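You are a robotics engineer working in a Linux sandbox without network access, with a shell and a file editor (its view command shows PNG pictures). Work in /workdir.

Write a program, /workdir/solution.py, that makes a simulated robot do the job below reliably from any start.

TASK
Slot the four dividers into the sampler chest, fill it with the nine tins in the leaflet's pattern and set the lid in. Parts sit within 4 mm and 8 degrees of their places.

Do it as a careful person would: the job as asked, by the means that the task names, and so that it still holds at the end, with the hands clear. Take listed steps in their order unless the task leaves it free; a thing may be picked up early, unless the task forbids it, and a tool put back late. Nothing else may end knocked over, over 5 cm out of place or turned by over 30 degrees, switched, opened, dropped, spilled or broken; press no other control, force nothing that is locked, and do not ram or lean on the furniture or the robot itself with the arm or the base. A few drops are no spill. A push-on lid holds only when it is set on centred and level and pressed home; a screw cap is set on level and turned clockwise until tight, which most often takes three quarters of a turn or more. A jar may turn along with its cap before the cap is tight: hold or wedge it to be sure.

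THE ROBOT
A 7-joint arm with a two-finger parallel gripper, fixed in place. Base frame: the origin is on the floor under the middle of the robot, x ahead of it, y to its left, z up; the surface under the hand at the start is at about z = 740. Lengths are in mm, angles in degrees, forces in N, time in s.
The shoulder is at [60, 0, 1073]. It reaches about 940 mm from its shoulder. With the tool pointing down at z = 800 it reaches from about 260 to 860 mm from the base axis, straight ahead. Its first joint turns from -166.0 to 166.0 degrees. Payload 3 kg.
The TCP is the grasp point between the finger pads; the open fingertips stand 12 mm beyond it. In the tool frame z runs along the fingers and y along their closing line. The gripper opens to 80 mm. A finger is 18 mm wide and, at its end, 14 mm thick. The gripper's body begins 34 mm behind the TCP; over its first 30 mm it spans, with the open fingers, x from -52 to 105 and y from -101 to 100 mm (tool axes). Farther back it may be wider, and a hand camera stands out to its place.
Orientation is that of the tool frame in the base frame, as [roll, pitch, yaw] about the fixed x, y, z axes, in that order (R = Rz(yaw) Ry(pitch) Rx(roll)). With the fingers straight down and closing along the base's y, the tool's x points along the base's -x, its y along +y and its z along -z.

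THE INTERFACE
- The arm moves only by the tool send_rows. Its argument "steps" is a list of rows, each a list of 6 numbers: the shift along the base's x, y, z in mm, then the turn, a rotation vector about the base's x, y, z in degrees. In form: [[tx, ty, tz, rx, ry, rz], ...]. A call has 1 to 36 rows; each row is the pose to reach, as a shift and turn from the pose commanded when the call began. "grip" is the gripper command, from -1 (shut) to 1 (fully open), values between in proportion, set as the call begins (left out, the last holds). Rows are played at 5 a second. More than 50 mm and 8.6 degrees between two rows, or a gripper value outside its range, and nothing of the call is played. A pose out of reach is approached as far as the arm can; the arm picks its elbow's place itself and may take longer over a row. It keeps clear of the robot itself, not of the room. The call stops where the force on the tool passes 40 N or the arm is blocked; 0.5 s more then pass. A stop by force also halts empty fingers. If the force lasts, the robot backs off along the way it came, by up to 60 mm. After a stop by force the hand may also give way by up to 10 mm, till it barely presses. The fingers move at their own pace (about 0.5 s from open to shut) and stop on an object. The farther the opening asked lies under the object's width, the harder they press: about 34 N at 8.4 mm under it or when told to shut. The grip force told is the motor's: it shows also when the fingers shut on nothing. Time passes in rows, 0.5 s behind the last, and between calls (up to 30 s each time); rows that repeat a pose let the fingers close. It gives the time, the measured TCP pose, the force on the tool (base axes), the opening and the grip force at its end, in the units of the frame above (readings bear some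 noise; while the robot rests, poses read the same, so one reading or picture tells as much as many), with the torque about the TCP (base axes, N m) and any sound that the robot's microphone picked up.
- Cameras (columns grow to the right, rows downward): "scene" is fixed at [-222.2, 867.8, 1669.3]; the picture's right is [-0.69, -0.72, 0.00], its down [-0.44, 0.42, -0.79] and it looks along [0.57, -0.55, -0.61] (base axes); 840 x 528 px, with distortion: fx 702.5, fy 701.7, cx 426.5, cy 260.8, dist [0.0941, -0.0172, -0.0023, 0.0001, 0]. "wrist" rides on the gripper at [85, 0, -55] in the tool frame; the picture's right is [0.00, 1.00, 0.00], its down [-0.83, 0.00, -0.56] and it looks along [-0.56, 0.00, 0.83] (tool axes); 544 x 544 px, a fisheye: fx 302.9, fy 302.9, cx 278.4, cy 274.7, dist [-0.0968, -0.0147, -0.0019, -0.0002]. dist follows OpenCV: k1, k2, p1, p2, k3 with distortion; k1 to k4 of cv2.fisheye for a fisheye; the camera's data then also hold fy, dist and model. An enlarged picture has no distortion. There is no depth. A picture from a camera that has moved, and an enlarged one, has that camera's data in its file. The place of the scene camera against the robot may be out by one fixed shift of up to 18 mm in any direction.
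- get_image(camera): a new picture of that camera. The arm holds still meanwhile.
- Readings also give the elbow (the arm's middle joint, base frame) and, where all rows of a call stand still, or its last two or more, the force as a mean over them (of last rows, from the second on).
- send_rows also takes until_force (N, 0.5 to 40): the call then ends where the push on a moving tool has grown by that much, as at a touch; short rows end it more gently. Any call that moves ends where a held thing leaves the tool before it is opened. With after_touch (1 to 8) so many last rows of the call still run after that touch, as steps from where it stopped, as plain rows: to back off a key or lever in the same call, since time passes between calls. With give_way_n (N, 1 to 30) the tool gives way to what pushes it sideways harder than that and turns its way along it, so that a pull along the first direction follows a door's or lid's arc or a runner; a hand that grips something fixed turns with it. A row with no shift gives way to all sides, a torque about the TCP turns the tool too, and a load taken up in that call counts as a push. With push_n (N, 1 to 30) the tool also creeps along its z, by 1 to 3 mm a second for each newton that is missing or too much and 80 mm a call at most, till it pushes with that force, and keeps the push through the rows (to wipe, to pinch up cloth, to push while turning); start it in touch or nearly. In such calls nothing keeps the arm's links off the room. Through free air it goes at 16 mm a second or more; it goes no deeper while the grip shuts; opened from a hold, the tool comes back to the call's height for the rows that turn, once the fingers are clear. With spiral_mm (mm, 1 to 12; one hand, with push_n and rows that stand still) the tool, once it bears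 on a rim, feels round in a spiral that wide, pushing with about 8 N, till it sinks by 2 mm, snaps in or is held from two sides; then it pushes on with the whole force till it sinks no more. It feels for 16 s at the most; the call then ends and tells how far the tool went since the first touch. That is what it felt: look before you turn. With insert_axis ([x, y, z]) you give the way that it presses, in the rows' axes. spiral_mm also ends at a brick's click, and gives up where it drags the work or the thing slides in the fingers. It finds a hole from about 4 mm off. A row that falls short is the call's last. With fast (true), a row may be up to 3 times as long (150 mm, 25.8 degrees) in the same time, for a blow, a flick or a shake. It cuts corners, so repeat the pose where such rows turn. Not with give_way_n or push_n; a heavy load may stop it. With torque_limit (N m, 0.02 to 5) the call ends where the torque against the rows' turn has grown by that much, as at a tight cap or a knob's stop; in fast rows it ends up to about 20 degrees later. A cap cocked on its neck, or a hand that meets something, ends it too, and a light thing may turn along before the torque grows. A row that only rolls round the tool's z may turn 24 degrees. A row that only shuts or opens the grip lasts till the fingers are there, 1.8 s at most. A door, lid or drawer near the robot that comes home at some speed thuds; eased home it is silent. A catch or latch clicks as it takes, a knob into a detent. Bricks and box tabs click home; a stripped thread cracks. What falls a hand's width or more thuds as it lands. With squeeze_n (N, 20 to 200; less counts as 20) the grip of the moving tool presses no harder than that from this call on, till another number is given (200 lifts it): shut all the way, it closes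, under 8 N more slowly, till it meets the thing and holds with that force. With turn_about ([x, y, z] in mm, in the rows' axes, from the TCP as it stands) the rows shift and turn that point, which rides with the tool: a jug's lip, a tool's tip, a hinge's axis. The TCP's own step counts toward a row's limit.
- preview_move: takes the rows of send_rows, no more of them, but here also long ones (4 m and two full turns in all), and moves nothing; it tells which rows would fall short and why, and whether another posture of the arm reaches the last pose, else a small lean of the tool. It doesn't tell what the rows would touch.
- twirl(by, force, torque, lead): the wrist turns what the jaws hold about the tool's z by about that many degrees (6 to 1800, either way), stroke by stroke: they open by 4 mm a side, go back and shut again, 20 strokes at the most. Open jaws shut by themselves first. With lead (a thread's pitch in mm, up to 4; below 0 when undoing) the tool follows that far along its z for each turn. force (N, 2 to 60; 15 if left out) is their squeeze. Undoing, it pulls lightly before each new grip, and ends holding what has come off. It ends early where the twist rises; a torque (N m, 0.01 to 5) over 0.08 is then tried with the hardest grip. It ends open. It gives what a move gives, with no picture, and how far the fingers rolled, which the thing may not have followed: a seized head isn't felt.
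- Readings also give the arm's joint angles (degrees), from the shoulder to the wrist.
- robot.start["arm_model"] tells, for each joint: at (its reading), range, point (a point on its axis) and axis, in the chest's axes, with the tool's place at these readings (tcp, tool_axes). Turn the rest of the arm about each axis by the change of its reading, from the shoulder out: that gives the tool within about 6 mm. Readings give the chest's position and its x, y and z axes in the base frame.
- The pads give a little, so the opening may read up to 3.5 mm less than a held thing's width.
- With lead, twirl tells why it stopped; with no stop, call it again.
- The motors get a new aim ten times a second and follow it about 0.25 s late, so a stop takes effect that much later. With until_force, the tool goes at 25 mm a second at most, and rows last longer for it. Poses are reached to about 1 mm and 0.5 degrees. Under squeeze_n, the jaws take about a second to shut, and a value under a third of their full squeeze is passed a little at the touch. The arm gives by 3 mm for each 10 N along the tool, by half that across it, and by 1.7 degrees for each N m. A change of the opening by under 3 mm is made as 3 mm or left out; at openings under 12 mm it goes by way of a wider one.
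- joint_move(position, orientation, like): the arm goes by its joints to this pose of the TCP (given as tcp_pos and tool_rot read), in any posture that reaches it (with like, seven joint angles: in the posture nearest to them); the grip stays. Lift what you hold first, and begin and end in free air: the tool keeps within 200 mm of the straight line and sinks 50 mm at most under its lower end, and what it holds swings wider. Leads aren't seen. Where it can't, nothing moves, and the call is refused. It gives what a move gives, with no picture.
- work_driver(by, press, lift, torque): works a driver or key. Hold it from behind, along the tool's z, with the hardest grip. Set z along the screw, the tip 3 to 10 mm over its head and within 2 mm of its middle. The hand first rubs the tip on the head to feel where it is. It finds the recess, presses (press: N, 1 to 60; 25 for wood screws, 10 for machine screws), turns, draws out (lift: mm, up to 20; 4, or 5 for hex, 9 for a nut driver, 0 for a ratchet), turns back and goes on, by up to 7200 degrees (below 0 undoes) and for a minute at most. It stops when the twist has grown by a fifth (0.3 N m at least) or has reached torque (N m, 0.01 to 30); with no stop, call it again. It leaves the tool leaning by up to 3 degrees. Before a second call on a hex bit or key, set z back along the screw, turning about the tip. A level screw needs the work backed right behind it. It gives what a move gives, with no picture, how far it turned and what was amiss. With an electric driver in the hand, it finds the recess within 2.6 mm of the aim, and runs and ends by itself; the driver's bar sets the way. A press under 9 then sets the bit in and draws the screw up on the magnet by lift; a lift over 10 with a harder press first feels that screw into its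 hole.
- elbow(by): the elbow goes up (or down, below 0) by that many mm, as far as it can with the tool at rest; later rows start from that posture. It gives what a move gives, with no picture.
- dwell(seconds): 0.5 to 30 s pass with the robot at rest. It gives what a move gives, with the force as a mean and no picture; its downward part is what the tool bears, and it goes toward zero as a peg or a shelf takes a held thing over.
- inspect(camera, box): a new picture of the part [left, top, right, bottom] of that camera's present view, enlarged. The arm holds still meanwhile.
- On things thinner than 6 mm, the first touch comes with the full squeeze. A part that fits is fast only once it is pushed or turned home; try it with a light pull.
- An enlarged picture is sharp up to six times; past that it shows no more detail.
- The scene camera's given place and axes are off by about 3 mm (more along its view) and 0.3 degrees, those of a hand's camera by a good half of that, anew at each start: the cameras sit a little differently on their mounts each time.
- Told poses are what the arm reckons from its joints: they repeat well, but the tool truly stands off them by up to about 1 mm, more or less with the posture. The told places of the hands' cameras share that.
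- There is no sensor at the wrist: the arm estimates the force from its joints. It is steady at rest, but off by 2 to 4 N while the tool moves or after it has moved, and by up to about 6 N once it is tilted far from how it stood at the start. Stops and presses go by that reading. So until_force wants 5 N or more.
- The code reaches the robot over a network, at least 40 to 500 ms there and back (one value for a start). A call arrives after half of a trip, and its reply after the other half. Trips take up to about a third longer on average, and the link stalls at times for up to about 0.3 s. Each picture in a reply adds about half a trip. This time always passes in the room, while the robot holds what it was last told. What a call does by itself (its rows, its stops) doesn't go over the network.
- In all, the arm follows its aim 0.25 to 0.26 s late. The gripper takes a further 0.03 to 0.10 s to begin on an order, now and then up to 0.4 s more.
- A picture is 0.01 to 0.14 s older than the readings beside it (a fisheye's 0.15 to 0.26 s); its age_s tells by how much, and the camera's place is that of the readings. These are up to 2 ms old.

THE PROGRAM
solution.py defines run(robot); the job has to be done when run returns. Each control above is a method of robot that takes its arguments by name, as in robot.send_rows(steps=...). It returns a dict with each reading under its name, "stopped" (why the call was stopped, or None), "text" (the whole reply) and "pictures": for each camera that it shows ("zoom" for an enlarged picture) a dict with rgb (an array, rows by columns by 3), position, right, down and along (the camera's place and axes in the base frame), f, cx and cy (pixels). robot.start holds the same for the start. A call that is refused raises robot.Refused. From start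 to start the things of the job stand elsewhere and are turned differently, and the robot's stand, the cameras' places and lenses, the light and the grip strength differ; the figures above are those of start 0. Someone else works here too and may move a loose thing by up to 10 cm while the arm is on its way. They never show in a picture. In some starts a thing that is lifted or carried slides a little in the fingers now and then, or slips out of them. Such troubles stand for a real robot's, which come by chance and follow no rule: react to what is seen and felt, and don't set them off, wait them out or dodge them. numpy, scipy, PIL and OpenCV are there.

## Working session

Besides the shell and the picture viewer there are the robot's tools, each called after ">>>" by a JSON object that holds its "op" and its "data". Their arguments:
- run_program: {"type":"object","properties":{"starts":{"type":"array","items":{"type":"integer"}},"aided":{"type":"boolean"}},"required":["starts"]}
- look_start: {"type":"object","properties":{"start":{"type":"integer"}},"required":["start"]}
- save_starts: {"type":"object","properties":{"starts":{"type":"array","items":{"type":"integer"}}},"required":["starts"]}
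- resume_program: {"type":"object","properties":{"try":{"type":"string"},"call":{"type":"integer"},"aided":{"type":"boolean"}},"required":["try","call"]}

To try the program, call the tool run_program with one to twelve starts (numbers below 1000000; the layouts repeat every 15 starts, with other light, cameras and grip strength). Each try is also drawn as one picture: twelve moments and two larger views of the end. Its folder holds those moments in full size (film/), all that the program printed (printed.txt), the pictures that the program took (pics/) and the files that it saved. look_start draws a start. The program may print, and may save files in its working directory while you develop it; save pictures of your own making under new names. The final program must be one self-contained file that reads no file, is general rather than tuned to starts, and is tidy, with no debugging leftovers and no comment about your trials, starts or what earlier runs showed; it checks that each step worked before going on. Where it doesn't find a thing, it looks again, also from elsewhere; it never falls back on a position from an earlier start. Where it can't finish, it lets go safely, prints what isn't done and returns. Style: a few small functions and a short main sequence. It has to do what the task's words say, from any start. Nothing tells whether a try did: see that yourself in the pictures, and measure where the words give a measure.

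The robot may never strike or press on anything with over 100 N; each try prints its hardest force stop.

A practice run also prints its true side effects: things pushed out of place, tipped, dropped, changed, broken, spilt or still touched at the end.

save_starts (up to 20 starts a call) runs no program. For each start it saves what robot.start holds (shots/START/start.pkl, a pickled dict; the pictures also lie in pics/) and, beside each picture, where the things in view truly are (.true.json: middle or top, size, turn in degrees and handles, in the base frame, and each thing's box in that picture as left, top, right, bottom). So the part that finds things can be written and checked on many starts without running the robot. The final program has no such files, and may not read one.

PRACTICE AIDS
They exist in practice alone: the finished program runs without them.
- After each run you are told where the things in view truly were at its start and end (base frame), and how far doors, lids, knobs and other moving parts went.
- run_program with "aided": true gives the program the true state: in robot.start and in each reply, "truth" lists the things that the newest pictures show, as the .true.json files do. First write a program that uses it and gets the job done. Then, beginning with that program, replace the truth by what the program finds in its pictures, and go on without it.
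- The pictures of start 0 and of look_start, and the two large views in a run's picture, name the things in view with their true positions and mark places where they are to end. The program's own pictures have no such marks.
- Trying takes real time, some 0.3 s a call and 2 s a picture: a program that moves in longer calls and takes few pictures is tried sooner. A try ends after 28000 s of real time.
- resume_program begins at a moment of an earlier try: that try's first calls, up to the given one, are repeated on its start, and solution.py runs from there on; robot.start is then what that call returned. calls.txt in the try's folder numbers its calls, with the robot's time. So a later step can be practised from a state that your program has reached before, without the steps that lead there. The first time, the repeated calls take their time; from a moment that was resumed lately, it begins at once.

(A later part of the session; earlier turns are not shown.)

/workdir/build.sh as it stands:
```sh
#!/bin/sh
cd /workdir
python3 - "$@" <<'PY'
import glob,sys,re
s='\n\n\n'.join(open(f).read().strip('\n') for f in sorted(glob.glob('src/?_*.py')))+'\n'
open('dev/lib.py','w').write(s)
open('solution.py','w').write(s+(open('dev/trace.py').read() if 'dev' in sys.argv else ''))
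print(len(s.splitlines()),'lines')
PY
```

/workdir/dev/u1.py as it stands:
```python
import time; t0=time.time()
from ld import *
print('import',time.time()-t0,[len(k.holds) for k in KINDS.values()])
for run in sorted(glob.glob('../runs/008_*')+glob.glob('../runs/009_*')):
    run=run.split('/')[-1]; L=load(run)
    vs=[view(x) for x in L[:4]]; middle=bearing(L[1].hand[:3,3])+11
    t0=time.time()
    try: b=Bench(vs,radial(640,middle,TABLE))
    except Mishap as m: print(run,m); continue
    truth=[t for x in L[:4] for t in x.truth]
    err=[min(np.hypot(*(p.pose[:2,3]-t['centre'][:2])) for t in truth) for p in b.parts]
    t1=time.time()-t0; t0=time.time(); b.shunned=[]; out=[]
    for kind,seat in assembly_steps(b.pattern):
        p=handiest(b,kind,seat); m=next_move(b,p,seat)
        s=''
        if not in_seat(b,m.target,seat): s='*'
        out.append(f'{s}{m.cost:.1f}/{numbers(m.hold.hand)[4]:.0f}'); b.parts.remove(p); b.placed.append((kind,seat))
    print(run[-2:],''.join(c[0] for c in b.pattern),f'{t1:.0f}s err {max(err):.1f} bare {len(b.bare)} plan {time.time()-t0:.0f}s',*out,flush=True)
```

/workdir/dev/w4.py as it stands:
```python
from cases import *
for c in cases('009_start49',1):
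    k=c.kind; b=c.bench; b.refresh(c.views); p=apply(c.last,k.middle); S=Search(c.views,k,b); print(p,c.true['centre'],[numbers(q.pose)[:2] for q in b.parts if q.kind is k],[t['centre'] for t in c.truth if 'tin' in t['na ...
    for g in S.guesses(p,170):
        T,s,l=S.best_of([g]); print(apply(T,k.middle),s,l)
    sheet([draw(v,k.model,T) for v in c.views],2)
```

View /tmp/a.png

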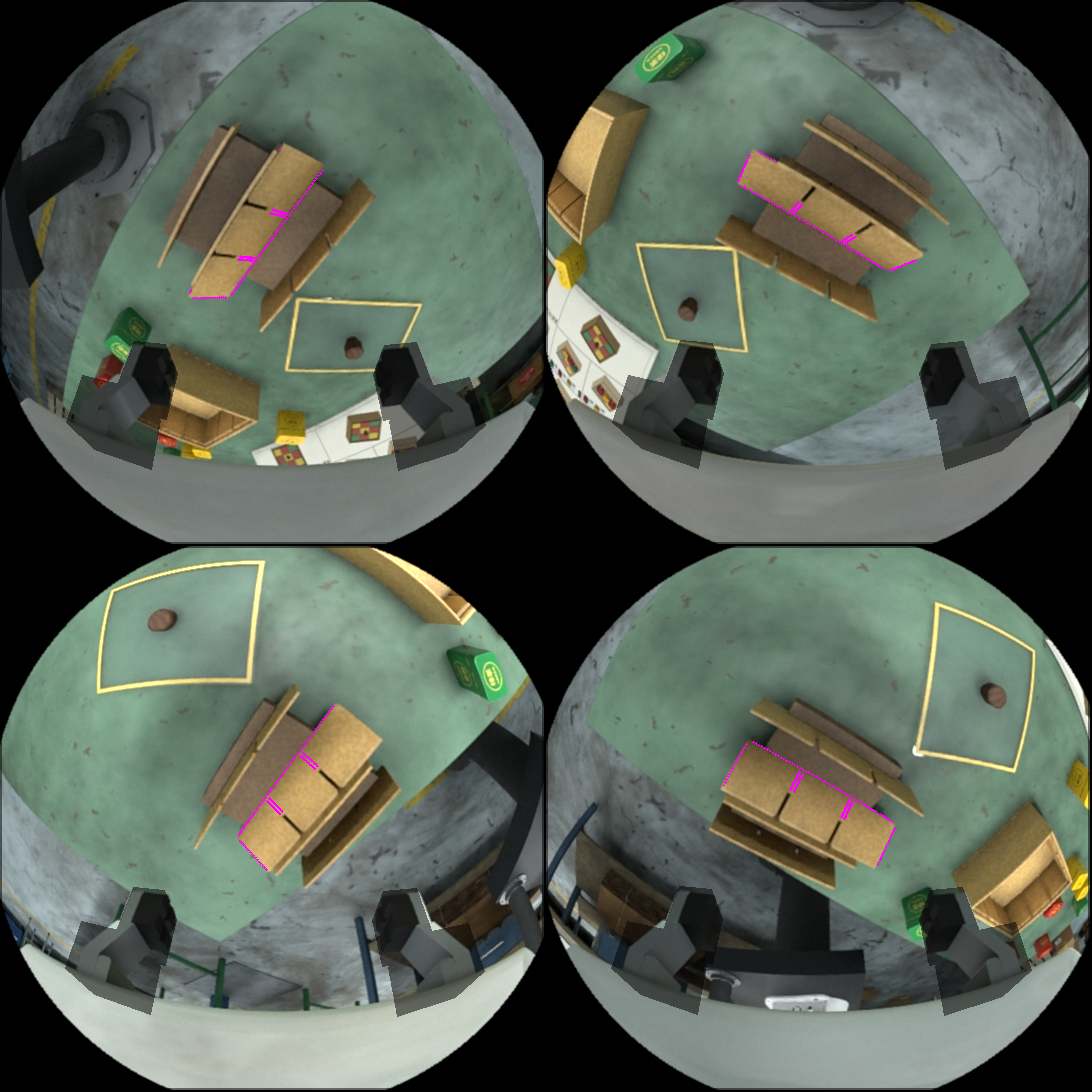

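```bash
cd /workdir/dev; sed -i "s/for c in cases('009_start49',1):/for c in list(cases('009_start49',2))[1:]:/; s/sheet(\[draw(v,k.model,T) for v in c.views\],2)/sheet([draw(v,k.model,T) for v in c.views[:2]],2)/" w4.py; python3 w4.py
```

```text
[623.25 442.96 894.68] [603.0, 522.0, 760.0] [array([485.38, 663.86]), array([589.52, 469.34]), array([612.45, 444.31])] [[524.0, 549.0, 769.0], [331.0, 363.0, 769.0], [744.0, 328.0, 769.0], [535.0, 405.0, 769.0], [603.0, 522.0, 760.0], [515.0, 210.0, 769.0], [230.0, 453.0, 769.0], [687.0, 163.0, 769.0], [482.0, 665.0, 769.0]]
[523.67 548.87 768.29] 0.48517940717628705 0.7630938029532771
[524.79 550.46 770.1 ] 0.24792626728110598 0.7542608709585384
[528.09 548.7  769.5 ] 0.3888888888888889 0.7573121283469029
[524.15 552.2  772.02] 0.3261767134599505 0.7609346469746985
```

View /tmp/a.png

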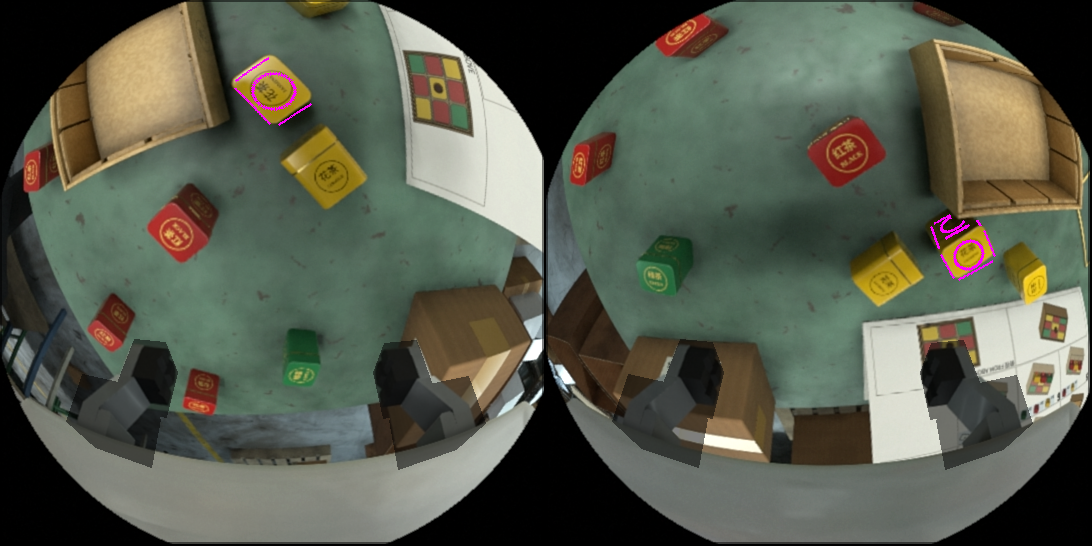

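```bash
cd /workdir; ./build.sh dev; python3 -m pyflakes solution.py 2>/dev/null | head; cd dev; sed -i 's/008_\*/015_start8[01]/; s/+glob.glob(.\.\.\/runs\/009_\*.)//' u1.py; python3 u1.py
```

```text
1292 lines
import 0.8662192821502686 [1592, 1596, 2448, 2448, 2448, 220]
80 yrgryrgry 4s err 5.0 bare 2231 plan 1s 2.2/0 2.2/0 2.3/0 1.9/0 1.4/0 1.2/0 0.9/0 1.2/0 0.8/0 1.1/0 2.2/12 1.6/0 1.5/0 1.6/12
81 yrgryrgry 4s err 3.1 bare 1572 plan 2s 2.3/0 2.3/0 2.4/0 2.1/0 1.1/0 1.1/0 1.2/0 0.9/0 1.2/0 1.1/0 1.3/0 1.4/0 8.8/12 3.1/30
```

>>> {"op": "run_program", "data": {"starts": [90,91,92,93,94,95,96,97,98,99,100,101], "aided": true}}

```text
start 90: the program ran to its end; ended at 684 s after 346 calls; force stops 0; side effects: none; picture: runs/016_start90/film.png
truly, at the start (base frame, mm): sampler chest middle [590.0, 199.0, 776.0], turned -82.0 degrees; long divider middle [538.0, 430.0, 774.0], turned -92.0 degrees; short divider middle [458.0, 433.0, 774.0], turned -92.0 degrees; long divider middle [578.0, 429.0, 774.0], turned -92.0 degrees; short divider middle [498.0, 432.0, 774.0], turned -92.0 degrees; sampler tin middle [768.0, 95.0, 769.0], turned -6.0 degrees; sampler tin middle [451.0, -35.0, 769.0], turned 129.0 degrees; sampler tin middle [575.0, -282.0, 769.0], turned -25.0 degrees; sampler tin middle [581.0, -113.0, 769.0], turned -23.0 degrees; sampler tin middle [657.0, -43.0, 769.0], turned -166.0 degrees; sampler tin middle [552.0, -199.0, 769.0], turned -74.0 degrees; sampler tin middle [688.0, -269.0, 769.0], turned -114.0 degrees; sampler tin middle [565.0, 37.0, 769.0], turned -142.0 degrees; sampler tin middle [749.0, -122.0, 769.0], turned -150.0 degrees; chest lid middle [725.0, 471.0, 755.0], turned -47.0 degrees; divider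 stand middle [518.0, 431.0, 751.0], turned -92.0 degrees
truly, at the end (base frame, mm): sampler chest middle [595.0, 186.0, 776.0], turned -80.0 degrees; long divider middle [572.0, 182.0, 771.0], turned -81.0 degrees; short divider middle [599.0, 158.0, 771.0], turned -170.0 degrees; long divider middle [618.0, 190.0, 771.0], turned -80.0 degrees; short divider middle [590.0, 214.0, 771.0], turned -170.0 degrees; sampler tin middle [560.0, 123.0, 774.0], turned -81.0 degrees; sampler tin middle [604.0, 131.0, 774.0], turned 100.0 degrees; sampler tin middle [541.0, 234.0, 774.0], turned 100.0 degrees; sampler tin middle [642.0, 193.0, 774.0], turned -81.0 degrees; sampler tin middle [594.0, 186.0, 774.0], turned -80.0 degrees; sampler tin middle [587.0, 241.0, 774.0], turned 100.0 degrees; sampler tin middle [650.0, 139.0, 774.0], turned -80.0 degrees; sampler tin middle [549.0, 178.0, 774.0], turned -80.0 degrees; sampler tin middle [630.0, 250.0, 774.0], turned -81.0 degrees; chest lid middle [594.0, 186.0, 820.0], turned 100.0 degrees; divider stand middle [522.0, 431.0, 751.0], turned -92.0 degrees
green tin: it does not sit at its height
The chest is assembled.

start 91: the program ran to its end; ended at 608 s after 289 calls; force stops 0; side effects: none; picture: runs/016_start91/film.png
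truly, at the start (base frame, mm): sampler chest middle [535.0, 615.0, 776.0], turned -149.0 degrees; long divider middle [204.0, 700.0, 774.0], turned -35.0 degrees; short divider middle [159.0, 634.0, 774.0], turned -35.0 degrees; long divider middle [227.0, 732.0, 774.0], turned -35.0 degrees; short divider middle [181.0, 667.0, 774.0], turned -35.0 degrees; sampler tin middle [709.0, 370.0, 769.0], turned -23.0 degrees; sampler tin middle [628.0, 315.0, 769.0], turned -134.0 degrees; sampler tin middle [605.0, 435.0, 769.0], turned 95.0 degrees; sampler tin middle [662.0, 479.0, 769.0], turned 131.0 degrees; sampler tin middle [484.0, 299.0, 769.0], turned 20.0 degrees; sampler tin middle [757.0, 496.0, 769.0], turned -52.0 degrees; sampler tin middle [411.0, 403.0, 769.0], turned -140.0 degrees; sampler tin middle [566.0, 230.0, 769.0], turned 174.0 degrees; sampler tin middle [364.0, 530.0, 769.0], turned 20.0 degrees; chest lid middle [380.0, 803.0, 755.0], turned 179.0 degrees
truly, at the end (base frame, mm): sampler chest middle [536.0, 616.0, 776.0], turned -149.0 degrees; long divider middle [548.0, 596.0, 771.0], turned -149.0 degrees; short divider middle [560.0, 631.0, 771.0], turned -59.0 degrees; long divider middle [524.0, 636.0, 771.0], turned -149.0 degrees; short divider middle [512.0, 602.0, 771.0], turned -59.0 degrees; sampler tin middle [609.0, 606.0, 774.0], turned 30.0 degrees; sampler tin middle [511.0, 657.0, 774.0], turned 31.0 degrees; sampler tin middle [512.0, 546.0, 774.0], turned 31.0 degrees; sampler tin middle [586.0, 644.0, 774.0], turned 31.0 degrees; sampler tin middle [464.0, 628.0, 774.0], turned 31.0 degrees; sampler tin middle [561.0, 576.0, 774.0], turned 30.0 degrees; sampler tin middle [561.0, 686.0, 774.0], turned 31.0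 degrees; sampler tin middle [488.0, 588.0, 774.0], turned -149.0 degrees; sampler tin middle [536.0, 616.0, 774.0], turned 31.0 degrees; chest lid middle [536.0, 616.0, 820.0], turned -149.0 degrees; leaflet middle [702.0, 816.0, 873.0], turned -45.0 degrees
long divider: it left the fingers
The chest is assembled.

start 92: the program ran to its end; ended at 549 s after 289 calls; force stops 0; side effects: none; picture: runs/016_start92/film.png
truly, at the start (base frame, mm): sampler chest middle [408.0, 613.0, 776.0], turned -171.0 degrees; long divider middle [81.0, 659.0, 774.0], turned -43.0 degrees; short divider middle [26.0, 600.0, 774.0], turned -43.0 degrees; long divider middle [108.0, 688.0, 774.0], turned -43.0 degrees; short divider middle [54.0, 630.0, 774.0], turned -43.0 degrees; sampler tin middle [453.0, 274.0, 769.0], turned 6.0 degrees; sampler tin middle [266.0, 474.0, 769.0], turned -119.0 degrees; sampler tin middle [455.0, 413.0, 769.0], turned 172.0 degrees; sampler tin middle [672.0, 218.0, 769.0], turned 176.0 degrees; sampler tin middle [360.0, 256.0, 769.0], turned -116.0 degrees; sampler tin middle [550.0, 164.0, 769.0], turned -176.0 degrees; sampler tin middle [582.0, 317.0, 769.0], turned -61.0 degrees; sampler tin middle [566.0, 467.0, 769.0], turned -40.0 degrees; sampler tin middle [316.0, 356.0, 769.0], turned -139.0 degrees; chest lid middle [261.0, 826.0, 755.0], turned 132.0 degrees; divider stand middle [67.0, 644.0, 751.0], turned -43.0 degrees
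truly, at the end (base frame, mm): sampler chest middle [409.0, 614.0, 776.0], turned -171.0 degrees; long divider middle [412.0, 591.0, 771.0], turned -171.0 degrees; short divider middle [437.0, 619.0, 771.0], turned -81.0 degrees; long divider middle [405.0, 637.0, 771.0], turned -171.0 degrees; short divider middle [381.0, 610.0, 771.0], turned -81.0 degrees; sampler tin middle [345.0, 652.0, 774.0], turned 7.0 degrees; sampler tin middle [465.0, 623.0, 774.0], turned -171.0 degrees; sampler tin middle [361.0, 559.0, 774.0], turned -171.0 degrees; sampler tin middle [353.0, 606.0, 774.0], turned -171.0 degrees; sampler tin middle [471.0, 577.0, 774.0], turned -171.0 degrees; sampler tin middle [402.0, 661.0, 774.0], turned -171.0 degrees; sampler tin middle [458.0, 669.0, 774.0], turned 9.0 degrees; sampler tin middle [416.0, 568.0, 774.0], turned -171.0 degrees; sampler tin middle [409.0, 614.0, 774.0], turned -171.0 degrees; chest lid middle [409.0, 614.0, 820.0], turned 9.0 degrees; leaflet middle [583.0, 801.0, 873.0], turned -46.0 degrees
yellow tin: the fingers shut to 0.0 mm
The chest is assembled.

start 93: the program ran to its end; ended at 596 s after 284 calls; force stops 0; side effects: none; picture: runs/016_start93/film.png
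truly, at the start (base frame, mm): sampler chest middle [417.0, 472.0, 776.0], turned -45.0 degrees; long divider middle [146.0, 612.0, 774.0], turned -16.0 degrees; short divider middle [124.0, 535.0, 774.0], turned -16.0 degrees; long divider middle [157.0, 651.0, 774.0], turned -16.0 degrees; short divider middle [135.0, 573.0, 774.0], turned -16.0 degrees; sampler tin middle [792.0, 351.0, 769.0], turned 69.0 degrees; sampler tin middle [644.0, 466.0, 769.0], turned 137.0 degrees; sampler tin middle [536.0, 281.0, 769.0], turned -41.0 degrees; sampler tin middle [687.0, 275.0, 769.0], turned 81.0 degrees; sampler tin middle [485.0, 330.0, 769.0], turned 34.0 degrees; sampler tin middle [488.0, 144.0, 769.0], turned 95.0 degrees; sampler tin middle [550.0, 385.0, 769.0], turned -94.0 degrees; sampler tin middle [267.0, 454.0, 769.0], turned 130.0 degrees; sampler tin middle [523.0, 563.0, 769.0], turned -107.0 degrees; chest lid middle [293.0, 742.0, 755.0], turned 141.0 degrees; divider stand middle [140.0, 593.0, 751.0], turned -16.0 degrees
truly, at the end (base frame, mm): sampler chest middle [416.0, 471.0, 776.0], turned -45.0 degrees; long divider middle [400.0, 455.0, 771.0], turned -45.0 degrees; short divider middle [437.0, 451.0, 771.0], turned -135.0 degrees; long divider middle [433.0, 488.0, 771.0], turned -45.0 degrees; short divider middle [396.0, 491.0, 771.0], turned -135.0 degrees; sampler tin middle [424.0, 398.0, 774.0], turned -44.0 degrees; sampler tin middle [451.0, 504.0, 774.0], turned 137.0 degrees; sampler tin middle [489.0, 465.0, 774.0], turned 136.0 degrees; sampler tin middle [458.0, 432.0, 774.0], turned 135.0 degrees; sampler tin middle [416.0, 472.0, 774.0], turned 135.0 degrees; sampler tin middle [376.0, 511.0, 774.0], turned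 135.0 degrees; sampler tin middle [343.0, 479.0, 774.0], turned -44.0 degrees; sampler tin middle [384.0, 438.0, 774.0], turned 134.0 degrees; sampler tin middle [410.0, 544.0, 774.0], turned -44.0 degrees; chest lid middle [417.0, 471.0, 820.0], turned 136.0 degrees; divider stand middle [140.0, 592.0, 751.0], turned -15.0 degrees
yellow tin: it is not where it stood
The chest is assembled.

start 94: the program ran to its end; ended at 714 s after 352 calls; force stops 0; side effects: none; picture: runs/016_start94/film.png
truly, at the start (base frame, mm): sampler chest middle [391.0, 502.0, 776.0], turned -40.0 degrees; long divider middle [96.0, 661.0, 774.0], turned -36.0 degrees; short divider middle [48.0, 596.0, 774.0], turned -36.0 degrees; long divider middle [119.0, 693.0, 774.0], turned -36.0 degrees; short divider middle [72.0, 628.0, 774.0], turned -36.0 degrees; sampler tin middle [587.0, 470.0, 769.0], turned 171.0 degrees; sampler tin middle [332.0, 363.0, 769.0], turned 117.0 degrees; sampler tin middle [744.0, 328.0, 769.0], turned 120.0 degrees; sampler tin middle [535.0, 404.0, 769.0], turned 166.0 degrees; sampler tin middle [657.0, 419.0, 769.0], turned -180.0 degrees; sampler tin middle [515.0, 210.0, 769.0], turned -16.0 degrees; sampler tin middle [230.0, 453.0, 769.0], turned 29.0 degrees; sampler tin middle [687.0, 163.0, 769.0], turned 19.0 degrees; sampler tin middle [482.0, 665.0, 769.0], turned -107.0 degrees; chest lid middle [272.0, 755.0, 755.0], turned 82.0 degrees
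truly, at the end (base frame, mm): sampler chest middle [397.0, 497.0, 776.0], turned -39.0 degrees; long divider middle [382.0, 478.0, 771.0], turned -39.0 degrees; short divider middle [419.0, 479.0, 771.0], turned -129.0 degrees; long divider middle [411.0, 515.0, 771.0], turned -39.0 degrees; short divider middle [375.0, 514.0, 771.0], turned -129.0 degrees; sampler tin middle [397.0, 497.0, 774.0], turned 141.0 degrees; sampler tin middle [368.0, 460.0, 774.0], turned 142.0 degrees; sampler tin middle [470.0, 497.0, 774.0], turned 141.0 degrees; sampler tin middle [441.0, 463.0, 774.0], turned 141.0 degrees; sampler tin middle [383.0, 568.0, 774.0], turned 141.0 degrees; sampler tin middle [428.0, 533.0, 774.0], turned -39.0 degrees; sampler tin middle [324.0, 495.0, 774.0], turned -38.0 degrees; sampler tin middle [353.0, 531.0, 774.0], turned 141.0 degrees; sampler tin middle [411.0, 425.0, 774.0], turned -38.0 degrees; chest lid middle [397.0, 497.0, 820.0], turned -39.0 degrees; leaflet middle [599.0, 781.0, 873.0], turned -44.0 degrees
red tin: it left the fingers
green tin: it does not sit at its height
The chest is assembled.

start 95: the program ran to its end; ended at 615 s after 300 calls; force stops 0; side effects: none; picture: runs/016_start95/film.png
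truly, at the start (base frame, mm): sampler chest middle [507.0, 407.0, 776.0], turned -154.0 degrees; long divider middle [175.0, 533.0, 774.0], turned -33.0 degrees; short divider middle [132.0, 466.0, 774.0], turned -33.0 degrees; long divider middle [197.0, 566.0, 774.0], turned -33.0 degrees; short divider middle [153.0, 499.0, 774.0], turned -33.0 degrees; sampler tin middle [628.0, 169.0, 769.0], turned 69.0 degrees; sampler tin middle [547.0, 207.0, 769.0], turned -55.0 degrees; sampler tin middle [779.0, 64.0, 769.0], turned 158.0 degrees; sampler tin middle [572.0, 30.0, 769.0], turned -145.0 degrees; sampler tin middle [793.0, 261.0, 769.0], turned -146.0 degrees; sampler tin middle [487.0, 80.0, 769.0], turned -47.0 degrees; sampler tin middle [326.0, 267.0, 769.0], turned -100.0 degrees; sampler tin middle [445.0, 234.0, 769.0], turned 3.0 degrees; sampler tin middle [655.0, 273.0, 769.0], turned 118.0 degrees; chest lid middle [401.0, 701.0, 755.0], turned 9.0 degrees
truly, at the end (base frame, mm): sampler chest middle [494.0, 404.0, 776.0], turned -154.0 degrees; long divider middle [504.0, 383.0, 771.0], turned -154.0 degrees; short divider middle [519.0, 417.0, 771.0], turned -64.0 degrees; long divider middle [483.0, 426.0, 771.0], turned -154.0 degrees; short divider middle [468.0, 392.0, 771.0], turned -64.0 degrees; sampler tin middle [491.0, 405.0, 774.0], turned 26.0 degrees; sampler tin middle [442.0, 380.0, 774.0], turned -154.0 degrees; sampler tin middle [525.0, 471.0, 774.0], turned -154.0 degrees; sampler tin middle [474.0, 447.0, 774.0], turned 27.0 degrees; sampler tin middle [565.0, 387.0, 774.0], turned -155.0 degrees; sampler tin middle [544.0, 429.0, 774.0], turned 26.0 degrees; sampler tin middle [463.0, 339.0, 774.0], turned 26.0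 degrees; sampler tin middle [514.0, 363.0, 774.0], turned 26.0 degrees; sampler tin middle [423.0, 422.0, 774.0], turned 23.0 degrees; chest lid middle [493.0, 405.0, 820.0], turned 26.0 degrees; leaflet middle [747.0, 573.0, 873.0], turned -46.0 degrees
red tin: it does not sit at its height
The chest is assembled.

start 96: the program ran to its end; ended at 558 s after 293 calls; force stops 0; side effects: none; picture: runs/016_start96/film.png
truly, at the start (base frame, mm): sampler chest middle [601.0, -383.0, 776.0], turned 123.0 degrees; long divider middle [737.0, -133.0, 774.0], turned -106.0 degrees; short divider middle [661.0, -110.0, 774.0], turned -106.0 degrees; long divider middle [776.0, -144.0, 774.0], turned -106.0 degrees; short divider middle [699.0, -122.0, 774.0], turned -106.0 degrees; sampler tin middle [474.0, -243.0, 769.0], turned -163.0 degrees; sampler tin middle [577.0, -181.0, 769.0], turned -117.0 degrees; sampler tin middle [402.0, -318.0, 769.0], turned -36.0 degrees; sampler tin middle [218.0, -546.0, 769.0], turned 96.0 degrees; sampler tin middle [605.0, -680.0, 769.0], turned 156.0 degrees; sampler tin middle [321.0, -470.0, 769.0], turned 16.0 degrees; sampler tin middle [410.0, -426.0, 769.0], turned -135.0 degrees; sampler tin middle [299.0, -582.0, 769.0], turned -165.0 degrees; sampler tin middle [448.0, -643.0, 769.0], turned -42.0 degrees; chest lid middle [856.0, -280.0, 755.0], turned -44.0 degrees
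truly, at the end (base frame, mm): sampler chest middle [599.0, -383.0, 776.0], turned 122.0 degrees; long divider middle [580.0, -395.0, 771.0], turned 122.0 degrees; short divider middle [614.0, -407.0, 771.0], turned -148.0 degrees; long divider middle [619.0, -371.0, 771.0], turned 122.0 degrees; short divider middle [585.0, -359.0, 771.0], turned -148.0 degrees; sampler tin middle [600.0, -384.0, 774.0], turned -58.0 degrees; sampler tin middle [558.0, -407.0, 774.0], turned 121.0 degrees; sampler tin middle [669.0, -407.0, 774.0], turned -58.0 degrees; sampler tin middle [571.0, -336.0, 774.0], turned 123.0 degrees; sampler tin middle [590.0, -453.0, 774.0], turned 122.0 degrees; sampler tin middle [629.0, -433.0, 774.0], turned -58.0 degrees; sampler tin middle [529.0, -359.0, 774.0], turned 122.0 degrees; sampler tin middle [639.0, -360.0, 774.0], turned -58.0 degrees; sampler tin middle [607.0, -310.0, 774.0], turned -58.0 degrees; chest lid middle [599.0, -383.0, 820.0], turned 122.0 degrees; divider stand middle [717.0, -127.0, 751.0], turned -106.0 degrees
red tin: it left the fingers
The chest is assembled.

start 97: the program ran to its end; ended at 470 s after 267 calls; force stops 0; side effects: none; picture: runs/016_start97/film.png
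truly, at the start (base frame, mm): sampler chest middle [408.0, 465.0, 776.0], turned -42.0 degrees; long divider middle [200.0, 609.0, 774.0], turned -18.0 degrees; short divider middle [175.0, 533.0, 774.0], turned -18.0 degrees; long divider middle [212.0, 647.0, 774.0], turned -18.0 degrees; short divider middle [187.0, 571.0, 774.0], turned -18.0 degrees; sampler tin middle [551.0, 157.0, 769.0], turned -79.0 degrees; sampler tin middle [432.0, 273.0, 769.0], turned 93.0 degrees; sampler tin middle [652.0, 358.0, 769.0], turned 79.0 degrees; sampler tin middle [285.0, 390.0, 769.0], turned -90.0 degrees; sampler tin middle [607.0, 74.0, 769.0], turned 31.0 degrees; sampler tin middle [575.0, 415.0, 769.0], turned -57.0 degrees; sampler tin middle [637.0, 479.0, 769.0], turned -86.0 degrees; sampler tin middle [668.0, 217.0, 769.0], turned -57.0 degrees; sampler tin middle [537.0, 594.0, 769.0], turned 11.0 degrees; chest lid middle [366.0, 725.0, 755.0], turned -46.0 degrees
truly, at the end (base frame, mm): sampler chest middle [409.0, 467.0, 776.0], turned -42.0 degrees; long divider middle [394.0, 450.0, 771.0], turned -42.0 degrees; short divider middle [430.0, 448.0, 771.0], turned -132.0 degrees; long divider middle [425.0, 484.0, 771.0], turned -42.0 degrees; short divider middle [388.0, 486.0, 771.0], turned -132.0 degrees; sampler tin middle [396.0, 539.0, 774.0], turned -42.0 degrees; sampler tin middle [368.0, 505.0, 774.0], turned 138.0 degrees; sampler tin middle [482.0, 463.0, 774.0], turned 139.0 degrees; sampler tin middle [451.0, 429.0, 774.0], turned -42.0 degrees; sampler tin middle [411.0, 467.0, 774.0], turned 138.0 degrees; sampler tin middle [378.0, 434.0, 774.0], turned -43.0 degrees; sampler tin middle [336.0, 470.0, 774.0], turned 138.0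 degrees; sampler tin middle [440.0, 501.0, 774.0], turned -41.0 degrees; sampler tin middle [419.0, 395.0, 774.0], turned 138.0 degrees; chest lid middle [409.0, 467.0, 820.0], turned 138.0 degrees; divider stand middle [194.0, 590.0, 751.0], turned -18.0 degrees
The chest is assembled.

start 98: the program ran to its end; ended at 728 s after 313 calls; force stops 0; side effects: none; picture: runs/016_start98/film.png
truly, at the start (base frame, mm): sampler chest middle [476.0, 570.0, 776.0], turned 177.0 degrees; long divider middle [151.0, 689.0, 774.0], turned -35.0 degrees; short divider middle [105.0, 623.0, 774.0], turned -35.0 degrees; long divider middle [174.0, 721.0, 774.0], turned -35.0 degrees; short divider middle [128.0, 656.0, 774.0], turned -35.0 degrees; sampler tin middle [282.0, 498.0, 769.0], turned 173.0 degrees; sampler tin middle [625.0, 413.0, 769.0], turned 137.0 degrees; sampler tin middle [531.0, 336.0, 769.0], turned 113.0 degrees; sampler tin middle [608.0, 283.0, 769.0], turned 129.0 degrees; sampler tin middle [676.0, 340.0, 769.0], turned 13.0 degrees; sampler tin middle [721.0, 417.0, 769.0], turned -85.0 degrees; sampler tin middle [602.0, 162.0, 769.0], turned 9.0 degrees; sampler tin middle [831.0, 310.0, 769.0], turned 168.0 degrees; sampler tin middle [431.0, 324.0, 769.0], turned 164.0 degrees; chest lid middle [307.0, 833.0, 755.0], turned 72.0 degrees
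truly, at the end (base frame, mm): sampler chest middle [476.0, 571.0, 776.0], turned 176.0 degrees; long divider middle [475.0, 548.0, 771.0], turned 176.0 degrees; short divider middle [504.0, 569.0, 771.0], turned -94.0 degrees; long divider middle [478.0, 594.0, 771.0], turned 177.0 degrees; short divider middle [448.0, 573.0, 771.0], turned -94.0 degrees; sampler tin middle [423.0, 619.0, 774.0], turned 176.0 degrees; sampler tin middle [420.0, 575.0, 774.0], turned -4.0 degrees; sampler tin middle [417.0, 528.0, 774.0], turned 176.0 degrees; sampler tin middle [478.0, 618.0, 774.0], turned 176.0 degrees; sampler tin middle [529.0, 522.0, 774.0], turned -2.0 degrees; sampler tin middle [534.0, 567.0, 774.0], turned -5.0 degrees; sampler tin middle [536.0, 615.0, 774.0], turned -3.0 degrees; sampler tin middle [472.0, 525.0, 774.0], turned 176.0 degrees; sampler tin middle [477.0, 571.0, 774.0], turned 177.0 degrees; chest lid middle [476.0, 571.0, 820.0], turned 176.0 degrees; leaflet middle [691.0, 745.0, 873.0], turned -47.0 degrees
red tin: it left the fingers
The chest is assembled.

start 99: the program ran to its end; ended at 489 s after 265 calls; force stops 0; side effects: none; picture: runs/016_start99/film.png
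truly, at the start (base frame, mm): sampler chest middle [322.0, 634.0, 776.0], turned 143.0 degrees; long divider middle [86.0, 568.0, 774.0], turned -47.0 degrees; short divider middle [28.0, 513.0, 774.0], turned -47.0 degrees; long divider middle [115.0, 596.0, 774.0], turned -47.0 degrees; short divider middle [57.0, 541.0, 774.0], turned -47.0 degrees; sampler tin middle [220.0, 512.0, 769.0], turned 30.0 degrees; sampler tin middle [444.0, 370.0, 769.0], turned -133.0 degrees; sampler tin middle [410.0, 482.0, 769.0], turned -103.0 degrees; sampler tin middle [598.0, 367.0, 769.0], turned 26.0 degrees; sampler tin middle [712.0, 283.0, 769.0], turned -129.0 degrees; sampler tin middle [527.0, 553.0, 769.0], turned -17.0 degrees; sampler tin middle [350.0, 377.0, 769.0], turned -57.0 degrees; sampler tin middle [599.0, 218.0, 769.0], turned 96.0 degrees; sampler tin middle [458.0, 198.0, 769.0], turned -112.0 degrees; chest lid middle [148.0, 839.0, 755.0], turned 37.0 degrees
truly, at the end (base frame, mm): sampler chest middle [322.0, 637.0, 776.0], turned 143.0 degrees; long divider middle [308.0, 618.0, 771.0], turned -37.0 degrees; short divider middle [345.0, 620.0, 771.0], turned -127.0 degrees; long divider middle [336.0, 656.0, 771.0], turned -37.0 degrees; short divider middle [299.0, 654.0, 771.0], turned -127.0 degrees; sampler tin middle [339.0, 567.0, 774.0], turned -37.0 degrees; sampler tin middle [366.0, 604.0, 774.0], turned -37.0 degrees; sampler tin middle [248.0, 634.0, 774.0], turned -37.0 degrees; sampler tin middle [276.0, 671.0, 774.0], turned 143.0 degrees; sampler tin middle [322.0, 637.0, 774.0], turned -37.0 degrees; sampler tin middle [294.0, 601.0, 774.0], turned -37.0 degrees; sampler tin middle [395.0, 640.0, 774.0], turned -37.0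 degrees; sampler tin middle [349.0, 674.0, 774.0], turned 143.0 degrees; sampler tin middle [305.0, 708.0, 774.0], turned -37.0 degrees; chest lid middle [321.0, 637.0, 820.0], turned 143.0 degrees; leaflet middle [584.0, 698.0, 873.0], turned -46.0 degrees
The chest is assembled.

start 100: the program ran to its end; ended at 524 s after 264 calls; force stops 0; side effects: none; picture: runs/016_start100/film.png
truly, at the start (base frame, mm): sampler chest middle [459.0, 534.0, 776.0], turned -132.0 degrees; long divider middle [168.0, 657.0, 774.0], turned -15.0 degrees; short divider middle [148.0, 580.0, 774.0], turned -15.0 degrees; long divider middle [178.0, 696.0, 774.0], turned -15.0 degrees; short divider middle [158.0, 618.0, 774.0], turned -15.0 degrees; sampler tin middle [599.0, 620.0, 769.0], turned -154.0 degrees; sampler tin middle [716.0, 367.0, 769.0], turned -87.0 degrees; sampler tin middle [781.0, 264.0, 769.0], turned 2.0 degrees; sampler tin middle [498.0, 277.0, 769.0], turned 87.0 degrees; sampler tin middle [357.0, 373.0, 769.0], turned 117.0 degrees; sampler tin middle [577.0, 214.0, 769.0], turned 134.0 degrees; sampler tin middle [611.0, 486.0, 769.0], turned 113.0 degrees; sampler tin middle [676.0, 138.0, 769.0], turned 152.0 degrees; sampler tin middle [428.0, 343.0, 769.0], turned -136.0 degrees; chest lid middle [360.0, 759.0, 755.0], turned -165.0 degrees; divider stand middle [163.0, 638.0, 751.0], turned -15.0 degrees
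truly, at the end (base frame, mm): sampler chest middle [459.0, 534.0, 776.0], turned -132.0 degrees; long divider middle [476.0, 519.0, 771.0], turned -132.0 degrees; short divider middle [478.0, 555.0, 771.0], turned -42.0 degrees; long divider middle [442.0, 550.0, 771.0], turned -131.0 degrees; short divider middle [440.0, 513.0, 771.0], turned -42.0 degrees; sampler tin middle [532.0, 545.0, 774.0], turned 50.0 degrees; sampler tin middle [424.0, 566.0, 774.0], turned 49.0 degrees; sampler tin middle [462.0, 607.0, 774.0], turned 48.0 degrees; sampler tin middle [497.0, 577.0, 774.0], turned 48.0 degrees; sampler tin middle [388.0, 522.0, 774.0], turned -131.0 degrees; sampler tin middle [494.0, 503.0, 774.0], turned -133.0 degrees; sampler tin middle [456.0, 462.0, 774.0], turned 48.0 degrees; sampler tin middle [422.0, 492.0, 774.0], turned -132.0 degrees; sampler tin middle [460.0, 534.0, 774.0], turned -131.0 degrees; chest lid middle [459.0, 535.0, 820.0], turned 48.0 degrees; leaflet middle [692.0, 763.0, 873.0], turned -45.0 degrees
The chest is assembled.

start 101: the program ran to its end; ended at 518 s after 297 calls; force stops 0; side effects: none; picture: runs/016_start101/film.png
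truly, at the start (base frame, mm): sampler chest middle [372.0, 593.0, 776.0], turned -145.0 degrees; long divider middle [131.0, 713.0, 774.0], turned -44.0 degrees; short divider middle [76.0, 655.0, 774.0], turned -44.0 degrees; long divider middle [158.0, 742.0, 774.0], turned -44.0 degrees; short divider middle [103.0, 684.0, 774.0], turned -44.0 degrees; sampler tin middle [560.0, 611.0, 769.0], turned -45.0 degrees; sampler tin middle [335.0, 395.0, 769.0], turned -105.0 degrees; sampler tin middle [408.0, 312.0, 769.0], turned -5.0 degrees; sampler tin middle [692.0, 279.0, 769.0], turned 49.0 degrees; sampler tin middle [805.0, 274.0, 769.0], turned -143.0 degrees; sampler tin middle [460.0, 382.0, 769.0], turned 17.0 degrees; sampler tin middle [682.0, 422.0, 769.0], turned -29.0 degrees; sampler tin middle [511.0, 268.0, 769.0], turned 152.0 degrees; sampler tin middle [512.0, 510.0, 769.0], turned 180.0 degrees; chest lid middle [278.0, 794.0, 755.0], turned -51.0 degrees; divider stand middle [117.0, 698.0, 751.0], turned -44.0 degrees
truly, at the end (base frame, mm): sampler chest middle [372.0, 601.0, 776.0], turned -145.0 degrees; long divider middle [385.0, 582.0, 771.0], turned -145.0 degrees; short divider middle [395.0, 617.0, 771.0], turned -55.0 degrees; long divider middle [358.0, 620.0, 771.0], turned -145.0 degrees; short divider middle [349.0, 585.0, 771.0], turned -55.0 degrees; sampler tin middle [373.0, 602.0, 774.0], turned 35.0 degrees; sampler tin middle [326.0, 570.0, 774.0], turned -147.0 degrees; sampler tin middle [352.0, 531.0, 774.0], turned 36.0 degrees; sampler tin middle [344.0, 639.0, 774.0], turned -145.0 degrees; sampler tin middle [445.0, 596.0, 774.0], turned -145.0 degrees; sampler tin middle [419.0, 634.0, 774.0], turned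 35.0 degrees; sampler tin middle [393.0, 672.0, 774.0], turned 35.0 degrees; sampler tin middle [399.0, 564.0, 774.0], turned -145.0 degrees; sampler tin middle [299.0, 607.0, 774.0], turned -145.0 degrees; chest lid middle [372.0, 602.0, 820.0], turned -145.0 degrees; leaflet middle [530.0, 839.0, 873.0], turned -44.0 degrees
short divider: it does not sit at its height
The chest is assembled.
```

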